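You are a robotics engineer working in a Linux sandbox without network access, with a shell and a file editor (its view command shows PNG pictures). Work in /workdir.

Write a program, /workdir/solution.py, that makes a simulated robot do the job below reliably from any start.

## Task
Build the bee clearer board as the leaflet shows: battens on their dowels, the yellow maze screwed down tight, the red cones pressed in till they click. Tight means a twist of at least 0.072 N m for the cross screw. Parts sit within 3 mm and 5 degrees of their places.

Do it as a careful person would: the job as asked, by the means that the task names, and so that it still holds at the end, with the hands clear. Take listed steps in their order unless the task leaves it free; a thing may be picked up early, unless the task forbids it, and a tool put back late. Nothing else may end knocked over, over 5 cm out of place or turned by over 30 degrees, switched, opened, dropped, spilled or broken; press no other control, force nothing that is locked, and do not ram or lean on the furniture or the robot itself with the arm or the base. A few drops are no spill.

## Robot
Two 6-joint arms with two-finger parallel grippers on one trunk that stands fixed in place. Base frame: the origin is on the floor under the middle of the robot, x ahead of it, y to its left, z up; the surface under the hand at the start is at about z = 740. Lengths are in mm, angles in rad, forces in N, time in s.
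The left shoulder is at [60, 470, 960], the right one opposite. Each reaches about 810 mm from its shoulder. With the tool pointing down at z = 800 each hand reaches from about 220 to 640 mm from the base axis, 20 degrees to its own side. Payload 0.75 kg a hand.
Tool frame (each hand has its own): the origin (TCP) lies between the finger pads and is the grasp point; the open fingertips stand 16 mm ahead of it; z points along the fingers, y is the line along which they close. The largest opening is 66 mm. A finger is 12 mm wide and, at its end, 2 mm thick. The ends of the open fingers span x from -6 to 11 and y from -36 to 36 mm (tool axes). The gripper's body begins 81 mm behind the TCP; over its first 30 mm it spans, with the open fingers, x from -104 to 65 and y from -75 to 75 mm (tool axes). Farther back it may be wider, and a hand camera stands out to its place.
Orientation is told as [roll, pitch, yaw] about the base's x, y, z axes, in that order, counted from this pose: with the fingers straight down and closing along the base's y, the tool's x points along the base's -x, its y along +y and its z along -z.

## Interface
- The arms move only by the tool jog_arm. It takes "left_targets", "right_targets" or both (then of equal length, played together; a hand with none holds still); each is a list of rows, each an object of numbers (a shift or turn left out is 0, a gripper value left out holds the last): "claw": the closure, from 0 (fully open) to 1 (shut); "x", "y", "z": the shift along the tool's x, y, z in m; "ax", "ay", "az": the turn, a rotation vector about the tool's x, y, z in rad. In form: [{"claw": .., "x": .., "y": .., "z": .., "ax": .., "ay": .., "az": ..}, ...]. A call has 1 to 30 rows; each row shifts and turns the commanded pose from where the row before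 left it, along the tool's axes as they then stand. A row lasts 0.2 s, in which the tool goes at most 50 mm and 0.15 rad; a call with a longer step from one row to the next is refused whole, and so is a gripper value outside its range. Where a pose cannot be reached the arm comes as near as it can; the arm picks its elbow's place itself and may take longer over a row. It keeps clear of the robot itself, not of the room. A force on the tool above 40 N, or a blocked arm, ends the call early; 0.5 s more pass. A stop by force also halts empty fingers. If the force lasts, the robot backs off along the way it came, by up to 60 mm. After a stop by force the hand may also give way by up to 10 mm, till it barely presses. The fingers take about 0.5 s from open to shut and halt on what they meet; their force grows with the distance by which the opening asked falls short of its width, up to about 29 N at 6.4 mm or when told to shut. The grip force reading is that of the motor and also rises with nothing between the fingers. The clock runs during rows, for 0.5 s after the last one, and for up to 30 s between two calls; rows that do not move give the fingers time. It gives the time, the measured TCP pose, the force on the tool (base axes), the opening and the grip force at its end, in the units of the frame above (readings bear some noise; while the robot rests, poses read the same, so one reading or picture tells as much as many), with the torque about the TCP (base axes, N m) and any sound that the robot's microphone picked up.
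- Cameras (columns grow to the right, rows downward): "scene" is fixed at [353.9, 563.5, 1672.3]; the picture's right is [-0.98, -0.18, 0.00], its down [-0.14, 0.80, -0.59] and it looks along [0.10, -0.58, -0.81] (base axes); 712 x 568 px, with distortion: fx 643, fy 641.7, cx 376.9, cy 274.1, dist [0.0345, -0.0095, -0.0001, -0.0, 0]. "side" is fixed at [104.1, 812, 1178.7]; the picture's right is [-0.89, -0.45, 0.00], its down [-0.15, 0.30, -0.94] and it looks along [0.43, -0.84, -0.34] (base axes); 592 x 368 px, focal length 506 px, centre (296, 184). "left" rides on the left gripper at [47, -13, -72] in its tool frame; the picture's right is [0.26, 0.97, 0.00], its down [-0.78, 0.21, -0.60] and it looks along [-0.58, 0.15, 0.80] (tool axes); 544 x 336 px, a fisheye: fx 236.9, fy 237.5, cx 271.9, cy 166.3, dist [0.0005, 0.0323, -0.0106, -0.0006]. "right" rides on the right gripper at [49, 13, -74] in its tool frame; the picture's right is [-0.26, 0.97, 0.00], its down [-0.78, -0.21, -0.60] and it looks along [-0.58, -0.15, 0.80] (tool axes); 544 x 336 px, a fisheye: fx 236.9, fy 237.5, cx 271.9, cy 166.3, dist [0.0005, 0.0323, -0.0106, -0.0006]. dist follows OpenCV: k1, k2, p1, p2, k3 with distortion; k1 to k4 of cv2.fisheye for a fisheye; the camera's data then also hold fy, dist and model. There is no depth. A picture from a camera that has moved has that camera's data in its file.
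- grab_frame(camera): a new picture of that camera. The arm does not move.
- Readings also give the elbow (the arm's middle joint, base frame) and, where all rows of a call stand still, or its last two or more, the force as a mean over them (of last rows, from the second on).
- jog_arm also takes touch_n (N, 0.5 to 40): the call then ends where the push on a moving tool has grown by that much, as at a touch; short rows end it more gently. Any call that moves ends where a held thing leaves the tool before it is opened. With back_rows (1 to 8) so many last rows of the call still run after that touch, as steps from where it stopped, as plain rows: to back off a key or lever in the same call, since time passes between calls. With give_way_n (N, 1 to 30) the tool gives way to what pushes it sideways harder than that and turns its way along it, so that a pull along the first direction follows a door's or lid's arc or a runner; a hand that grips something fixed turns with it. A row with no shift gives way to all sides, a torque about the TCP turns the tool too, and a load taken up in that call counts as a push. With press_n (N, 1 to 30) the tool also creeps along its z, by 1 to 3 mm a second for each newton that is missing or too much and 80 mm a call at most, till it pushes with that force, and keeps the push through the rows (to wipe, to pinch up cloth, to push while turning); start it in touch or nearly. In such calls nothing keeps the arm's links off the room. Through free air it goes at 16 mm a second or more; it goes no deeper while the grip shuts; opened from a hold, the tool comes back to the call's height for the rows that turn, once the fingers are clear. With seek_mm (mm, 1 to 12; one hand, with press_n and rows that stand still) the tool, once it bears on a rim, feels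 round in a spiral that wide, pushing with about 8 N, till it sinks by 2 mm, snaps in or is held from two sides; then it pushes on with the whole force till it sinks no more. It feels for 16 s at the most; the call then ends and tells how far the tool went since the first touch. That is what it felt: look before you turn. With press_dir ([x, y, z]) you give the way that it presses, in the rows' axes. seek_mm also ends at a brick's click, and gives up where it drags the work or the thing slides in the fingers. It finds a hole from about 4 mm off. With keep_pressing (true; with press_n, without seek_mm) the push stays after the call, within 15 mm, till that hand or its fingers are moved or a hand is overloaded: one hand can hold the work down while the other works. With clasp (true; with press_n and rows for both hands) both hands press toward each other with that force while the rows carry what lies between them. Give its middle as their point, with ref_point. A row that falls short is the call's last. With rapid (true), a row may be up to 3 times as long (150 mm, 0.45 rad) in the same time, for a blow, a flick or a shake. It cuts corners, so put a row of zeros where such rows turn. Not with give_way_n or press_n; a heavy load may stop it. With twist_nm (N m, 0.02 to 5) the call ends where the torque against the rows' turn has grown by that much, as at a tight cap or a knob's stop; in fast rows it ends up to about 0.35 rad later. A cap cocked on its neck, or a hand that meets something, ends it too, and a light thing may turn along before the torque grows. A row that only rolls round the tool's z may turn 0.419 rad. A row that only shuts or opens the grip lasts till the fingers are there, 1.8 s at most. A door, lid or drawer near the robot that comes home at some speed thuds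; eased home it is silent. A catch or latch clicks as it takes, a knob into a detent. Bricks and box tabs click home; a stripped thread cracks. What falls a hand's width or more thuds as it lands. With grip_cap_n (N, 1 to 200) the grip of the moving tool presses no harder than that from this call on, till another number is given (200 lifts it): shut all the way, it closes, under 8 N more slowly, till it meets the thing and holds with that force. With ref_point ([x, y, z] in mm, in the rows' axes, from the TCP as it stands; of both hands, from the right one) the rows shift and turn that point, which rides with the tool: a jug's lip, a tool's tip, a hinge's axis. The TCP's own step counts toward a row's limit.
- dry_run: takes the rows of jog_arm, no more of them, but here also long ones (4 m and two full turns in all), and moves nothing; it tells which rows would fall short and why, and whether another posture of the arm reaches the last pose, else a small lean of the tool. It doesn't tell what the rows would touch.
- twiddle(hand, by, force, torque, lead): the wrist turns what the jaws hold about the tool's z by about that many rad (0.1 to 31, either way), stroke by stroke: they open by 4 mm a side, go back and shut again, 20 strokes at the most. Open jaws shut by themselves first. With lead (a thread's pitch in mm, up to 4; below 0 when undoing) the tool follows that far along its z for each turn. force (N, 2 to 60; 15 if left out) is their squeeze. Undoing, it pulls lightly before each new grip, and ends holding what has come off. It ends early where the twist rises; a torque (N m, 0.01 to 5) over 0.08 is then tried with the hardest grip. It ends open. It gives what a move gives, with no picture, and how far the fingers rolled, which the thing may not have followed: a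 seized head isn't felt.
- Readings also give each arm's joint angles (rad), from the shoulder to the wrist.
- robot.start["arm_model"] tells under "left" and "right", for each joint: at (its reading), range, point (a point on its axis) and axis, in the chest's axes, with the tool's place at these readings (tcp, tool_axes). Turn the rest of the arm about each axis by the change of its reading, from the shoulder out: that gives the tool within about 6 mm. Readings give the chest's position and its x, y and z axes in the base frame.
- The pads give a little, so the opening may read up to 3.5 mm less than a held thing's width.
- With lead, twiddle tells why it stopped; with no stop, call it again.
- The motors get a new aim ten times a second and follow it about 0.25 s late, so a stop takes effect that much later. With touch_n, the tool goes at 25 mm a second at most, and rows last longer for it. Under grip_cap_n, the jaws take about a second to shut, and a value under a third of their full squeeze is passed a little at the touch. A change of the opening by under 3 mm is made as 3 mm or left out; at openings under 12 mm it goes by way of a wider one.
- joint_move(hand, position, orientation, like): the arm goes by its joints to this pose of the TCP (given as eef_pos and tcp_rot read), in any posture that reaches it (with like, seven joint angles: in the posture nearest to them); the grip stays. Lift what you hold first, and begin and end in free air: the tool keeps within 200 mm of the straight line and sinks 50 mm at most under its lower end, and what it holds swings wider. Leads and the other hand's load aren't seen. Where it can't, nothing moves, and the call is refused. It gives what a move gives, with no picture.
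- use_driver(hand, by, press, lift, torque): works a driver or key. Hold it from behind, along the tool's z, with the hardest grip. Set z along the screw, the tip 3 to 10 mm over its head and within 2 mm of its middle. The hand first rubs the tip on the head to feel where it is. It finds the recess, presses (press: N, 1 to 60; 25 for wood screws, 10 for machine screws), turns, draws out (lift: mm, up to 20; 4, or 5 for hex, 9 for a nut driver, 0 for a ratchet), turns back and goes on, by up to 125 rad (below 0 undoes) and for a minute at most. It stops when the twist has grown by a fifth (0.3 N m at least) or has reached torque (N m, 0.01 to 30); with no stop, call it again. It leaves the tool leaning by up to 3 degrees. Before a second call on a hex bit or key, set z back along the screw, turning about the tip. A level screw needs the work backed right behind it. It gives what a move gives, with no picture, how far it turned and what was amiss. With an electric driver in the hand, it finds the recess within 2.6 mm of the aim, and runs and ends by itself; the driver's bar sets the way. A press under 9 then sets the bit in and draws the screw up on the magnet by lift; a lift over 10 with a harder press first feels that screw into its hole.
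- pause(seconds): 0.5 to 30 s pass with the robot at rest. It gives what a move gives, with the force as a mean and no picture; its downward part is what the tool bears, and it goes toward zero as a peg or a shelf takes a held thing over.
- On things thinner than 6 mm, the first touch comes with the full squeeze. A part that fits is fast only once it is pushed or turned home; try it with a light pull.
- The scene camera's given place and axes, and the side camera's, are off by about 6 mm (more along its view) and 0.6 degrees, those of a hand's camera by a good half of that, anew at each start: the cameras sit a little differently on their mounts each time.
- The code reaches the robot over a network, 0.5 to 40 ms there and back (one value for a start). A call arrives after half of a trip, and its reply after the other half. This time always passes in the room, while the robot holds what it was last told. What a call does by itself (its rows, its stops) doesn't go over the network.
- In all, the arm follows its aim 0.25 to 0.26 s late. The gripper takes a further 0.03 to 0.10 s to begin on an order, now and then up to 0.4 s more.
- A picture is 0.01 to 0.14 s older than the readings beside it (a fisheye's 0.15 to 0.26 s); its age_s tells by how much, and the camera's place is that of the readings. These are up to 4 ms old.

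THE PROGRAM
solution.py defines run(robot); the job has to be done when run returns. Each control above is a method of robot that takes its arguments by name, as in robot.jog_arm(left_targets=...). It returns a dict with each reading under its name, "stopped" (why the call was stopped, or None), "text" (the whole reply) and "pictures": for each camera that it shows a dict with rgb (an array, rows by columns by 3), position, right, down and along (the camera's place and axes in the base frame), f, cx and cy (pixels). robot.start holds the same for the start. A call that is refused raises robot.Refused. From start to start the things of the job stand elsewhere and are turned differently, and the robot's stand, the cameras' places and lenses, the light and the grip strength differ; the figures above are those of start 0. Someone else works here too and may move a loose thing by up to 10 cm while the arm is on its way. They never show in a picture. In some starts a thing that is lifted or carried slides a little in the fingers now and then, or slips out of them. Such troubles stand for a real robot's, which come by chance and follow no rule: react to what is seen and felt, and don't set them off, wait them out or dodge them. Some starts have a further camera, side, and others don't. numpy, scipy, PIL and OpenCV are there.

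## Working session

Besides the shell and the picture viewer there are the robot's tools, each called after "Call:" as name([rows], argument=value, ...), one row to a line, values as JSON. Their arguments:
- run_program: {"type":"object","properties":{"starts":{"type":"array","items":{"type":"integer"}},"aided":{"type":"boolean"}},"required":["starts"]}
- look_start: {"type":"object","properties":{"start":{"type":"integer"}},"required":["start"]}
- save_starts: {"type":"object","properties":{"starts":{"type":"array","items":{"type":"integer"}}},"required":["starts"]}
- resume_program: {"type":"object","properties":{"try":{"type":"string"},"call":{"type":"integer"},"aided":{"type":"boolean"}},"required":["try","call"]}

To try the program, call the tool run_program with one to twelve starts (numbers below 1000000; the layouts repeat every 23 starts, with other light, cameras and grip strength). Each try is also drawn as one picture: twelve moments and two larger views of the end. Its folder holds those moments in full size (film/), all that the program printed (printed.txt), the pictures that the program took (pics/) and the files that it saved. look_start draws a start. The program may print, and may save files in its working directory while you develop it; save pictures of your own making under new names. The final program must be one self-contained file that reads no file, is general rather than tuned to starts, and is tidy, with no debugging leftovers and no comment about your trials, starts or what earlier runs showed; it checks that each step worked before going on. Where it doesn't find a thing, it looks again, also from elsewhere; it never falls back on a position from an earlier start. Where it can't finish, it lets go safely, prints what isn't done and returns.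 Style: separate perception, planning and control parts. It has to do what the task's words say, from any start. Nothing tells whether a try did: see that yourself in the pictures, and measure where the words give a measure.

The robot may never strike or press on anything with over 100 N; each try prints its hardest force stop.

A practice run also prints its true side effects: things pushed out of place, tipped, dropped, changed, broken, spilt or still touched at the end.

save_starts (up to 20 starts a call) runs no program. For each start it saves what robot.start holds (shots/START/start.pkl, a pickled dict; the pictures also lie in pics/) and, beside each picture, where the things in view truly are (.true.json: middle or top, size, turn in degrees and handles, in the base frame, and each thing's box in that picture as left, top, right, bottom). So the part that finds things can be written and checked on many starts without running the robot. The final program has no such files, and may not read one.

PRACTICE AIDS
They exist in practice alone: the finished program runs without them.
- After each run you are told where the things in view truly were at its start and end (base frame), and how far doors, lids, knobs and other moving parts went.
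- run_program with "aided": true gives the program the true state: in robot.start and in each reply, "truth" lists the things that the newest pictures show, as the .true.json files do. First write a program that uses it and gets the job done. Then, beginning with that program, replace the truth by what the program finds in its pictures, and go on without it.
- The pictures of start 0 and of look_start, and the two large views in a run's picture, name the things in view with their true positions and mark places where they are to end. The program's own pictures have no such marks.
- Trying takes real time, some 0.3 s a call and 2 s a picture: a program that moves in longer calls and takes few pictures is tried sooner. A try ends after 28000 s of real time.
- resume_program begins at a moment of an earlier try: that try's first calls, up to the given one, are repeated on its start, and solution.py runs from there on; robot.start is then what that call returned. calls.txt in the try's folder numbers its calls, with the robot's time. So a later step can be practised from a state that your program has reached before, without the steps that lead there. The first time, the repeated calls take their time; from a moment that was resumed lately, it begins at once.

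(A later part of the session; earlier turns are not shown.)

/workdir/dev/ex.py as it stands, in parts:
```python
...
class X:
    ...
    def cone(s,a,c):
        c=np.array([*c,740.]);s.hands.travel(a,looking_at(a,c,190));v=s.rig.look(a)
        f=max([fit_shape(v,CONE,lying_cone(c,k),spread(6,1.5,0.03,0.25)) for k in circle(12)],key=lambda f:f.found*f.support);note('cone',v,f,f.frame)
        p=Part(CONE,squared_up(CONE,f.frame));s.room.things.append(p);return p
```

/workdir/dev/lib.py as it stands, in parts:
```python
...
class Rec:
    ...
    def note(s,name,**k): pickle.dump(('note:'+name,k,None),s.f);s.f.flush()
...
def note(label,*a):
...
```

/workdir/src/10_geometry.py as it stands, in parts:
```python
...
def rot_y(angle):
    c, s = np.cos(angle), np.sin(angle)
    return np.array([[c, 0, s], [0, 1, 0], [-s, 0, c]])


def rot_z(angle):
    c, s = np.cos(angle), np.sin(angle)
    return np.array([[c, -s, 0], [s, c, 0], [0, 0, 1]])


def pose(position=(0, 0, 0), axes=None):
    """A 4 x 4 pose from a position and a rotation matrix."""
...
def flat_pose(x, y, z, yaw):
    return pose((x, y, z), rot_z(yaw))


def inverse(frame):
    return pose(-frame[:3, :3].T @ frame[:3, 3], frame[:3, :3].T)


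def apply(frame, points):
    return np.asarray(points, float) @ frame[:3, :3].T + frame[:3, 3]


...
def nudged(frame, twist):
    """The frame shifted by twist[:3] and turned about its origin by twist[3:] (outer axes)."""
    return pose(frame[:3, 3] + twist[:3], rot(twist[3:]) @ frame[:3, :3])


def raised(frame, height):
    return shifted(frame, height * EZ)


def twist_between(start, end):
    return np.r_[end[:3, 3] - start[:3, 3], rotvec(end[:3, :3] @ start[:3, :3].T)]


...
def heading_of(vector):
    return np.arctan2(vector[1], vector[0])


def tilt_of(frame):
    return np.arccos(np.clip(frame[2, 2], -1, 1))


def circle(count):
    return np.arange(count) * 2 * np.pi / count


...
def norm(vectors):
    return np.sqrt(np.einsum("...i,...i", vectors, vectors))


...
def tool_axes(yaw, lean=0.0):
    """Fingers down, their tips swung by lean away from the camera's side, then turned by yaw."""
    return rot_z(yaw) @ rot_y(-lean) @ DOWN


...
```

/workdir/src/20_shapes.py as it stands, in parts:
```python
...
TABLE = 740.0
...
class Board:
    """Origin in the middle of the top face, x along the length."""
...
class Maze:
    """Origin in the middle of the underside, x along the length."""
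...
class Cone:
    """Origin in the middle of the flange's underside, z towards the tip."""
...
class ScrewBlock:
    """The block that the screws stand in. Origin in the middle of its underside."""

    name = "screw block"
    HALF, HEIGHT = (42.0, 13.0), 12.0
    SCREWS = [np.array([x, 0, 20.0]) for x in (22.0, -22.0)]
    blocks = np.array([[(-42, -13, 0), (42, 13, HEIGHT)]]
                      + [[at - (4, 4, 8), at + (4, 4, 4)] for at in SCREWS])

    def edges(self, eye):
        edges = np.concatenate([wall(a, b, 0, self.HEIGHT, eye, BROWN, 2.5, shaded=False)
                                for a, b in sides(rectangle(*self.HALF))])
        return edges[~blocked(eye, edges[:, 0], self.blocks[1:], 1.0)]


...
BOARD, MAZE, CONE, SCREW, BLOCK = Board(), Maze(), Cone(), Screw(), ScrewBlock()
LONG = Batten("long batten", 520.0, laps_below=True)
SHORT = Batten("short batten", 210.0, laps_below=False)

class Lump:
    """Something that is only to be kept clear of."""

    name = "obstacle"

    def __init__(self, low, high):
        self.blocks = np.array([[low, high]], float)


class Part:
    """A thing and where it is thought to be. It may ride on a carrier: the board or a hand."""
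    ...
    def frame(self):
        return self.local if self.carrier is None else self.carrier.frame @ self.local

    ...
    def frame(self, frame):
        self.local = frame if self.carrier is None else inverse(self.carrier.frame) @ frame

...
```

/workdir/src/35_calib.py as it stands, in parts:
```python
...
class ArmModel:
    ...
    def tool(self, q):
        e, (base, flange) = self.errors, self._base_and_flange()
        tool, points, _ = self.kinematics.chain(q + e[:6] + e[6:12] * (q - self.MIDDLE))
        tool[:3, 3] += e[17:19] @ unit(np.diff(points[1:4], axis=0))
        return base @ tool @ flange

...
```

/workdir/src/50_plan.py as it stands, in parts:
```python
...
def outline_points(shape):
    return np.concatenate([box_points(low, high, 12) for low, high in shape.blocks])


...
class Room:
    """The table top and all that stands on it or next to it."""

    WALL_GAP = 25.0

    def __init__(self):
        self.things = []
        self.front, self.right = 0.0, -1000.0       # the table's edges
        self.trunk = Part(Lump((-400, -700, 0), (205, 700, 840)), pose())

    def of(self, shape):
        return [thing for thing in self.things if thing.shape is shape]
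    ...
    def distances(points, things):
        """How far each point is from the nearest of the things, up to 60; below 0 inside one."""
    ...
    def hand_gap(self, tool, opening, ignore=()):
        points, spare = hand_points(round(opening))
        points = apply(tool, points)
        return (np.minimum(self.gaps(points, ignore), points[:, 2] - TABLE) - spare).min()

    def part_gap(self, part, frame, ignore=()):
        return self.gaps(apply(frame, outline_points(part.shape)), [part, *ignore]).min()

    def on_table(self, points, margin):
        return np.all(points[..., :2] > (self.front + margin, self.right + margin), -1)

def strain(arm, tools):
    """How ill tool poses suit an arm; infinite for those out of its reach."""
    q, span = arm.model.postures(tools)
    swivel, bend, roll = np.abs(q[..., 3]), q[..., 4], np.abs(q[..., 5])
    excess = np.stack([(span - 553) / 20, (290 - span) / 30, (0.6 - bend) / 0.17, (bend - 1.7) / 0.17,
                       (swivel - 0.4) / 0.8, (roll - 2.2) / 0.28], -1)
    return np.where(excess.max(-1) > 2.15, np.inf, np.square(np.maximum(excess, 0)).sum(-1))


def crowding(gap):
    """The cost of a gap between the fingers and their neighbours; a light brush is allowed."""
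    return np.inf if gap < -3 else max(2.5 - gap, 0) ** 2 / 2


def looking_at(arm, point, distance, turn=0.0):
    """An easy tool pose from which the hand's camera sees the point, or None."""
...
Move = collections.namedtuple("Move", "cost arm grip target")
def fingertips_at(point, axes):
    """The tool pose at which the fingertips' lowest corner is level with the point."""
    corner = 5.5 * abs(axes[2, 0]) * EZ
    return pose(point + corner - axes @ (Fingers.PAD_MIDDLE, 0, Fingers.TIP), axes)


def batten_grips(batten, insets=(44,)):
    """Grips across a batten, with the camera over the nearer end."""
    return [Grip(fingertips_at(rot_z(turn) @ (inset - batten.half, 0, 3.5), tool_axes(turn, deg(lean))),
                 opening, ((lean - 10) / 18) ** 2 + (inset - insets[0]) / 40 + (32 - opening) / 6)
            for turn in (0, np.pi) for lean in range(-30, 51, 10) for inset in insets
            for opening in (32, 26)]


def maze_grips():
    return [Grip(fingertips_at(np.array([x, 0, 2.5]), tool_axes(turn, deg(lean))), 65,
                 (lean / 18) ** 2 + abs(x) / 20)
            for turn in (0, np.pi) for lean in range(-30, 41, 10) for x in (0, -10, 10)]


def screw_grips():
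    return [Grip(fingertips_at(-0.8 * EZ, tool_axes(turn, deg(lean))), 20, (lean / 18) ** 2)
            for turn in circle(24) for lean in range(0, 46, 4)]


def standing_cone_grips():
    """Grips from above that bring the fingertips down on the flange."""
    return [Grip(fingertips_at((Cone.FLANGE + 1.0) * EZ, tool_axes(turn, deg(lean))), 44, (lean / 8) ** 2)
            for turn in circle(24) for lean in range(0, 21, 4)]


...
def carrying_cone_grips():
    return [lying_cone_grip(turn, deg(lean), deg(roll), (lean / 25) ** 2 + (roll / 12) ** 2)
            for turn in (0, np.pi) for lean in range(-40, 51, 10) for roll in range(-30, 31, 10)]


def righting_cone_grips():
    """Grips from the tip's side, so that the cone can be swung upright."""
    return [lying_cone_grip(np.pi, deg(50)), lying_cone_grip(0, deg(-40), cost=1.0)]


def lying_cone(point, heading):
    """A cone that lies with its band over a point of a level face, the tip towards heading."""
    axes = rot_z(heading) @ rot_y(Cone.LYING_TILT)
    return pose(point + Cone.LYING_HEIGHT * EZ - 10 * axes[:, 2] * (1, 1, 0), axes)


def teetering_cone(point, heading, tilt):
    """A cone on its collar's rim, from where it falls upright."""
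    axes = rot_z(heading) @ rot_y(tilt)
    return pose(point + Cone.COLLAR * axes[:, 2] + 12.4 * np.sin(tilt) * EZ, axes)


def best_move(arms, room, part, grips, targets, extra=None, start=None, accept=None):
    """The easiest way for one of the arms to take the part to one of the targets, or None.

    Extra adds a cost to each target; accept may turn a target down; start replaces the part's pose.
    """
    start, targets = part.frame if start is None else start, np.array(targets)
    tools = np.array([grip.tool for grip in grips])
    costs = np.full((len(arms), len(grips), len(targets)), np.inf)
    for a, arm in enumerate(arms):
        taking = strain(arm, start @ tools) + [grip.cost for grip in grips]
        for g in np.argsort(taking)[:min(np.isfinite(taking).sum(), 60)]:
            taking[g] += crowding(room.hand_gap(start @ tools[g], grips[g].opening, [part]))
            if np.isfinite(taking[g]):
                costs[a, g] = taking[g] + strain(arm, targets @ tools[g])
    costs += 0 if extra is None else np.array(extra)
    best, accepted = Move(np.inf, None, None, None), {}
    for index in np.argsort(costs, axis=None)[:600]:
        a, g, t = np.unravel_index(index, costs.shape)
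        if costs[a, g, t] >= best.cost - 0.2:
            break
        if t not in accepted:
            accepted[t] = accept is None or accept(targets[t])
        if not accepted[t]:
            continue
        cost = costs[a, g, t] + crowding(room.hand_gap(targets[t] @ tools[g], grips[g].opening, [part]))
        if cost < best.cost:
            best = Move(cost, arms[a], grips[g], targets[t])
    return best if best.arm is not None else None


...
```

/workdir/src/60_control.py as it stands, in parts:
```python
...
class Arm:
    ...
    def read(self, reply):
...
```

```bash
cd /workdir; python - <<'E'
s=open('src/20_shapes.py').read()
s=s.replace('''    blocks = np.array([[(-42, -13, 0), (42, 13, HEIGHT)]]
                      + [[at - (4, 4, 8), at + (4, 4, 4)] for at in SCREWS])
''','''    SCREW_BLOCKS = np.array([[at - (4, 4, 8), at + (4, 4, 4)] for at in SCREWS])
    blocks = np.array([[(-42, -13, 0), (42, 13, HEIGHT)]])
''').replace("self.blocks[1:], 1.0)]","self.SCREW_BLOCKS, 1.0)]")
s=s.replace('''class Lump:''','''Slot = collections.namedtuple("Slot", "name shape seats")       # seats: alike poses in the board's axes
SLOTS = (
    [Slot(f"{side} long batten", LONG, [pose((0, y, 0))])
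     for side, y in (("near", Board.DOWEL[1]), ("far", -Board.DOWEL[1]))]
    + [Slot(f"{side} short batten", SHORT, [flat_pose(x, 0, 0, yaw) for yaw in deg([90, -90])])
       for side, x in (("left", Board.DOWEL[0]), ("right", -Board.DOWEL[0]))]
    + [Slot("maze", MAZE, [flat_pose(0, 0, 0, yaw) for yaw in circle(2)])]
    + [Slot(f"{side} screw", SCREW, [flat_pose(x, 0, Maze.HEIGHT, yaw) for yaw in circle(24)])
       for side, x in (("left", Board.INSERT), ("right", -Board.INSERT))]
    + [Slot(f"cone {number + 1}", CONE, [flat_pose(x, y, 0, yaw) for yaw in circle(12)])
       for number, (x, y) in enumerate(Board.CONE_HOLES)])


class Lump:''')
s+='''

def lying_cone(point, heading):
    """A cone that lies with its band over a point of a level face, the tip towards heading."""
    axes = rot_z(heading) @ rot_y(Cone.LYING_TILT)
    return pose(point + Cone.LYING_HEIGHT * EZ - 10 * axes[:, 2] * (1, 1, 0), axes)


def is_lying(frame):
    return tilt_of(frame) > 0.6
'''
open('src/20_shapes.py','w').write(s)

s=open('src/50_plan.py').read()
s=s.replace("WALL_GAP = 25.0","WALL_GAP = 20.0")
s=s.replace('''    def part_gap(self, part, frame, ignore=()):
        return self.gaps(apply(frame, outline_points(part.shape)), [part, *ignore]).min()

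''','''    def crowding(self, tool, opening, ignore):
        """The cost of the hand's nearness to things; a light brush is allowed."""
        gap = self.hand_gap(tool, opening, ignore)
        if gap < -3:
            return np.inf
        beside = self.hand_gap(raised(tool, 4), opening, ignore) if gap < 6 else gap
        return max(2.5 - gap, 0) ** 2 / 2 + max(6 - beside, 0) ** 2 / 12

''')
s=s.replace('''def crowding(gap):
    """The cost of a gap between the fingers and their neighbours; a light brush is allowed."""
    return np.inf if gap < -3 else max(2.5 - gap, 0) ** 2 / 2


''','')
s=s.replace('''def strain(arm, tools):''','''class FreeRoom:
    """How much room there is for a part round each point of the table and of the board's top."""

    CELL = 6.0
    MARKS = np.array([(x, y, 14) for x, y in Board.CONE_HOLES + [(0, 0)]]
                     + [(x, y, 3) for x, y, _ in BOARD.dowels + BOARD.pegs])

    def __init__(self, room, board, part, reserved=()):
        self.corner = np.array([room.front, room.right])
        axes = [np.arange(low, high, self.CELL) for low, high in zip(self.corner, (720, 560))]
        self.points = np.stack(np.meshgrid(*axes, [TABLE], indexing="ij"), -1)[:, :, 0].copy()
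        points = self.points.reshape(-1, 3)
        local = apply(inverse(board.frame), points)[:, :2]
        beyond = np.abs(local) - Board.HALF
        outside = norm(np.maximum(beyond, 0)) + np.minimum(beyond.max(1), 0)
        points[outside < 0, 2] += Board.THICK
        others = [thing for thing in room.things if thing not in (part, board)] + list(reserved)
        self.gaps = np.min([np.abs(outside), room.distances(points + 3 * EZ, others),
                            (points[:, :2] - self.corner - (15, 45)).min(1),
                            (norm(local[:, None] - self.MARKS[:, :2]) - self.MARKS[:, 2]).min(1)],
                           0).reshape(self.points.shape[:2])

    def spots(self, radius):
        return self.points[::3, ::3][self.gaps[::3, ::3] > radius]

    def beds(self, shape):
        """Poses in which a part could lie with room for the fingers round it."""
        if shape is CONE:
            return np.array([lying_cone(spot, heading) for spot in self.spots(38) for heading in circle(12)])
        length, width, _ = shape.blocks[:, 1].max(0)
        spots, beds = self.spots(width + 14), []
        for yaw in circle(24):
            middle_line = spots[:, None] + np.linspace(-1, 1, 13)[:, None] * (length - width / 2) * rot_z(yaw)[:, 0]
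            cells = np.moveaxis((middle_line[..., :2] - self.corner) / self.CELL, -1, 0)
            gaps = ndimage.map_coordinates(self.gaps, cells, order=1).min(1)
            beds += [pose(spot, rot_z(yaw)) for spot in spots[gaps > 24]]
        return np.array(beds)


def strain(arm, tools):''')
a=s.index('def lying_cone(point');b=s.index('def teetering_cone')
s=s[:a]+s[b:]
a=s.index('def best_move')
s=s[:a]+'''def grips_for(shape, frame):
    if shape is CONE:
        return carrying_cone_grips() if is_lying(frame) else standing_cone_grips()
    return batten_grips(SHORT) if shape is SHORT else maze_grips() if shape is MAZE else screw_grips()


def grip_strains(arm, frames, grips):
    """For each pose of a part and each grip, how ill it suits the arm."""
    tools = np.array([grip.tool for grip in grips])
    return strain(arm, np.array(frames)[:, None] @ tools) + [grip.cost for grip in grips]


def upright_strain(arms, points):
    """How ill it suits the better arm to reach the points from straight above."""
    return np.min([strain(arm, np.array([fingertips_at(point, tool_axes(heading_of(point - arm.shoulder)))
                                         for point in points])) for arm in arms], 0)


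class Planner:
    """Chooses grips, resting places and the board's working place."""

    EASY = 7.0

    def __init__(self, arms, room, board):
        self.arms, self.room, self.board = arms, room, board

    def move(self, part, grips, targets, extra=0.0, start=None, accept=None, arms=None):
        """The easiest way for an arm to take the part to one of the targets, or None.

        Extra adds a cost to each target; accept may turn a target down; start replaces the part's pose.
        """
        arms, targets = arms or self.arms, np.array(targets)
        start = part.frame if start is None else start
        if not len(targets):
            return None
        costs = np.full((len(arms), len(grips), len(targets)), np.inf)
        for a, arm in enumerate(arms):
            taking = grip_strains(arm, [start], grips)[0]
            for g in np.argsort(taking)[:min(np.isfinite(taking).sum(), 60)]:
                taking[g] += self.room.crowding(start @ grips[g].tool, grips[g].opening, [part])
                if np.isfinite(taking[g]):
                    costs[a, g] = taking[g] + strain(arm, targets @ grips[g].tool) + extra
        best, accepted, weighed = Move(np.inf, None, None, None), {}, 0
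        for a, g, t in zip(*np.unravel_index(np.argsort(costs, axis=None), costs.shape)):
            if costs[a, g, t] >= best.cost - 0.2 or weighed > 400 or len(accepted) > 60:
                break
            if accepted.get(t, True):
                weighed += 1
                cost = costs[a, g, t] + self.room.crowding(targets[t] @ grips[g].tool, grips[g].opening, [part])
                if cost < best.cost and t not in accepted:
                    accepted[t] = accept is None or accept(targets[t])
                if cost < best.cost and accepted[t]:
                    best = Move(cost, arms[a], grips[g], targets[t])
        return best if best.arm is not None else None

    def two_handed(self, batten, target):
        """A grip near each end of a long batten that also suits its target, or None."""
        chosen = {}
        for arm in self.arms:
            side = np.sign(arm.shoulder[1] * batten.frame[1, 0])
            own = [grip for grip in batten_grips(LONG, (44, 70, 110)) if grip.tool[0, 3] * side > 0]
            move = self.move(batten, own, [target], arms=[arm])
            note("two", arm.hand, move and move.cost)  # DEV
            if move is None:
                return None
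            chosen[arm] = move.grip
        return chosen

    def fitting(self, part, slot, start=None):
        """The move that takes a part straight to its slot, or None."""
        return self.move(part, grips_for(part.shape, pose()), self.board.frame @ slot.seats, start=start)

    def _fitting_strain(self, slot, frames):
        """Roughly how hard it is to take a part from each of these poses to its slot."""
        grips, costs = grips_for(slot.shape, pose()), []
        for arm in self.arms:
            seating = grip_strains(arm, self.board.frame @ slot.seats, grips).min(0)
            easy = np.argsort(seating)[:16]
            costs.append((grip_strains(arm, frames, [grips[g] for g in easy]) + seating[easy]).min(1))
        return np.min(costs, 0)

    def _nearby(self, part, frames, costs, count):
        """The cheapest of the poses and their costs, the way there included."""
        costs = costs + norm(frames[:, :3, 3] - part.frame[:3, 3]) / 150
        best = np.argsort(costs)[:min(count, np.isfinite(costs).sum())]
        return frames[best], costs[best]

    def relay(self, part, slot):
        """A move to a place from which the part can be fitted, or None."""
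        free = FreeRoom(self.room, self.board, part)
        beds = free.beds(part.shape) if part.shape is not CONE else np.array(
            [pose(spot + Cone.COLLAR * EZ, rot_z(yaw)) for spot in free.spots(28) for yaw in circle(6)])
        if not len(beds):
            return None

        def can_be_fitted(bed):
            then = self.fitting(part, slot, bed)
            return then is not None and then.cost < self.EASY

        beds, costs = self._nearby(part, beds, self._fitting_strain(slot, beds), 900)
        return self.move(part, grips_for(part.shape, part.frame), beds, costs, accept=can_be_fitted)

    def righting(self, cone, slot, reserved=()):
        """The next move for a lying cone: upright, best within the slot's reach, or to where that can be done."""
        free = FreeRoom(self.room, self.board, cone, reserved)
        spots = free.spots(28)
        if not len(spots):
            return None
        standing = np.array([pose(spot + Cone.COLLAR * EZ) for spot in spots])
        onward = upright_strain(self.arms, spots)
        if slot is not None:
            onward = np.minimum(onward + 3, self._fitting_strain(slot, standing))

        def swing(start):
            extra = onward + norm(spots - start[:3, 3]) / 150
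            best = np.argsort(extra)[:20]
            targets = [teetering_cone(spot, heading, deg(16)) for spot in spots[best] for heading in circle(18)]
            return self.move(cone, righting_cone_grips(), targets, np.repeat(extra[best], 18), start)

        def can_be_righted(bed):
            then = swing(bed)
            return then is not None and then.cost < onward.min() + 6

        direct, beds = swing(cone.frame), free.beds(CONE)
        if not len(beds) or direct is not None and direct.cost < onward.min() + 7:
            return direct
        ease = np.min([grip_strains(arm, beds, righting_cone_grips()).min(1) for arm in self.arms], 0)
        beds, costs = self._nearby(cone, beds, ease, 600)
        return self.move(cone, carrying_cone_grips(), beds, costs, accept=can_be_righted) or direct

    def clearing(self, part, reserved):
        """A move that takes a part out of reserved room, or None."""
        move = self.righting(part, None, reserved) if part.shape is CONE and is_lying(part.frame) else None
        free = FreeRoom(self.room, self.board, part, reserved)
        beds = free.beds(part.shape) if is_lying(part.frame) or part.shape is not CONE else np.array(
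            [pose(spot + Cone.COLLAR * EZ, rot_z(yaw)) for spot in free.spots(28) for yaw in circle(6)])
        if move is not None or not len(beds):
            return move
        return self.move(part, grips_for(part.shape, part.frame), *self._nearby(part, beds, 0.0, 900))

    def board_way(self, place):
        """The room that the board and the fingers on it need on the way to a place."""
        twist, outline = twist_between(self.board.frame, place), Lump((-270, -115, -9), (270, 128, 40))
        return [Part(outline, nudged(self.board.frame, share * twist)) for share in np.linspace(0, 1, 7)]

    def intruders(self, way):
        """The things on the table that stand in a way."""
        return [thing for thing in self.room.things if self.board not in (thing, thing.carrier)
                and self.room.distances(apply(thing.frame, outline_points(thing.shape)), way).min() < 0]

    def working_place(self):
        """Where the board is to lie so that the arms reach all of it."""
        places = np.array([flat_pose(x, y, TABLE + Board.THICK, np.pi / 2)
                           for x in self.room.front + np.arange(97, 200, 12) for y in np.arange(-200, 30, 12)])
        costs = norm(places[:, :3, 3] - self.board.frame[:3, 3]) / 250
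        for slot in SLOTS:
            seats = places @ slot.seats[0]
            if slot.shape is LONG:
                for arm in self.arms:
                    own = [grip for grip in batten_grips(LONG) if grip.tool[0, 3] * arm.shoulder[1] > 0]
                    costs += grip_strains(arm, seats, own).min(1)
            elif slot.shape in (SCREW, CONE):
                costs += upright_strain(self.arms, seats[:, :3, 3]) * (2 if slot.shape is SCREW else 1)
        for index in np.argsort(costs):
            if costs[index] < costs.min() + 8:
                inside = self.intruders(self.board_way(places[index]))
                costs[index] += sum(1.5 if thing.shape in (SHORT, MAZE, CONE) else 0 if thing.shape is LONG else 50
                                    for thing in inside)
            else:
                costs[index] = np.inf
        note("place", places[costs.argmin()][:2, 3], costs.min())  # DEV
        return places[costs.argmin()]
'''
open('src/50_plan.py','w').write(s)
E
```

```text
(no output)
```

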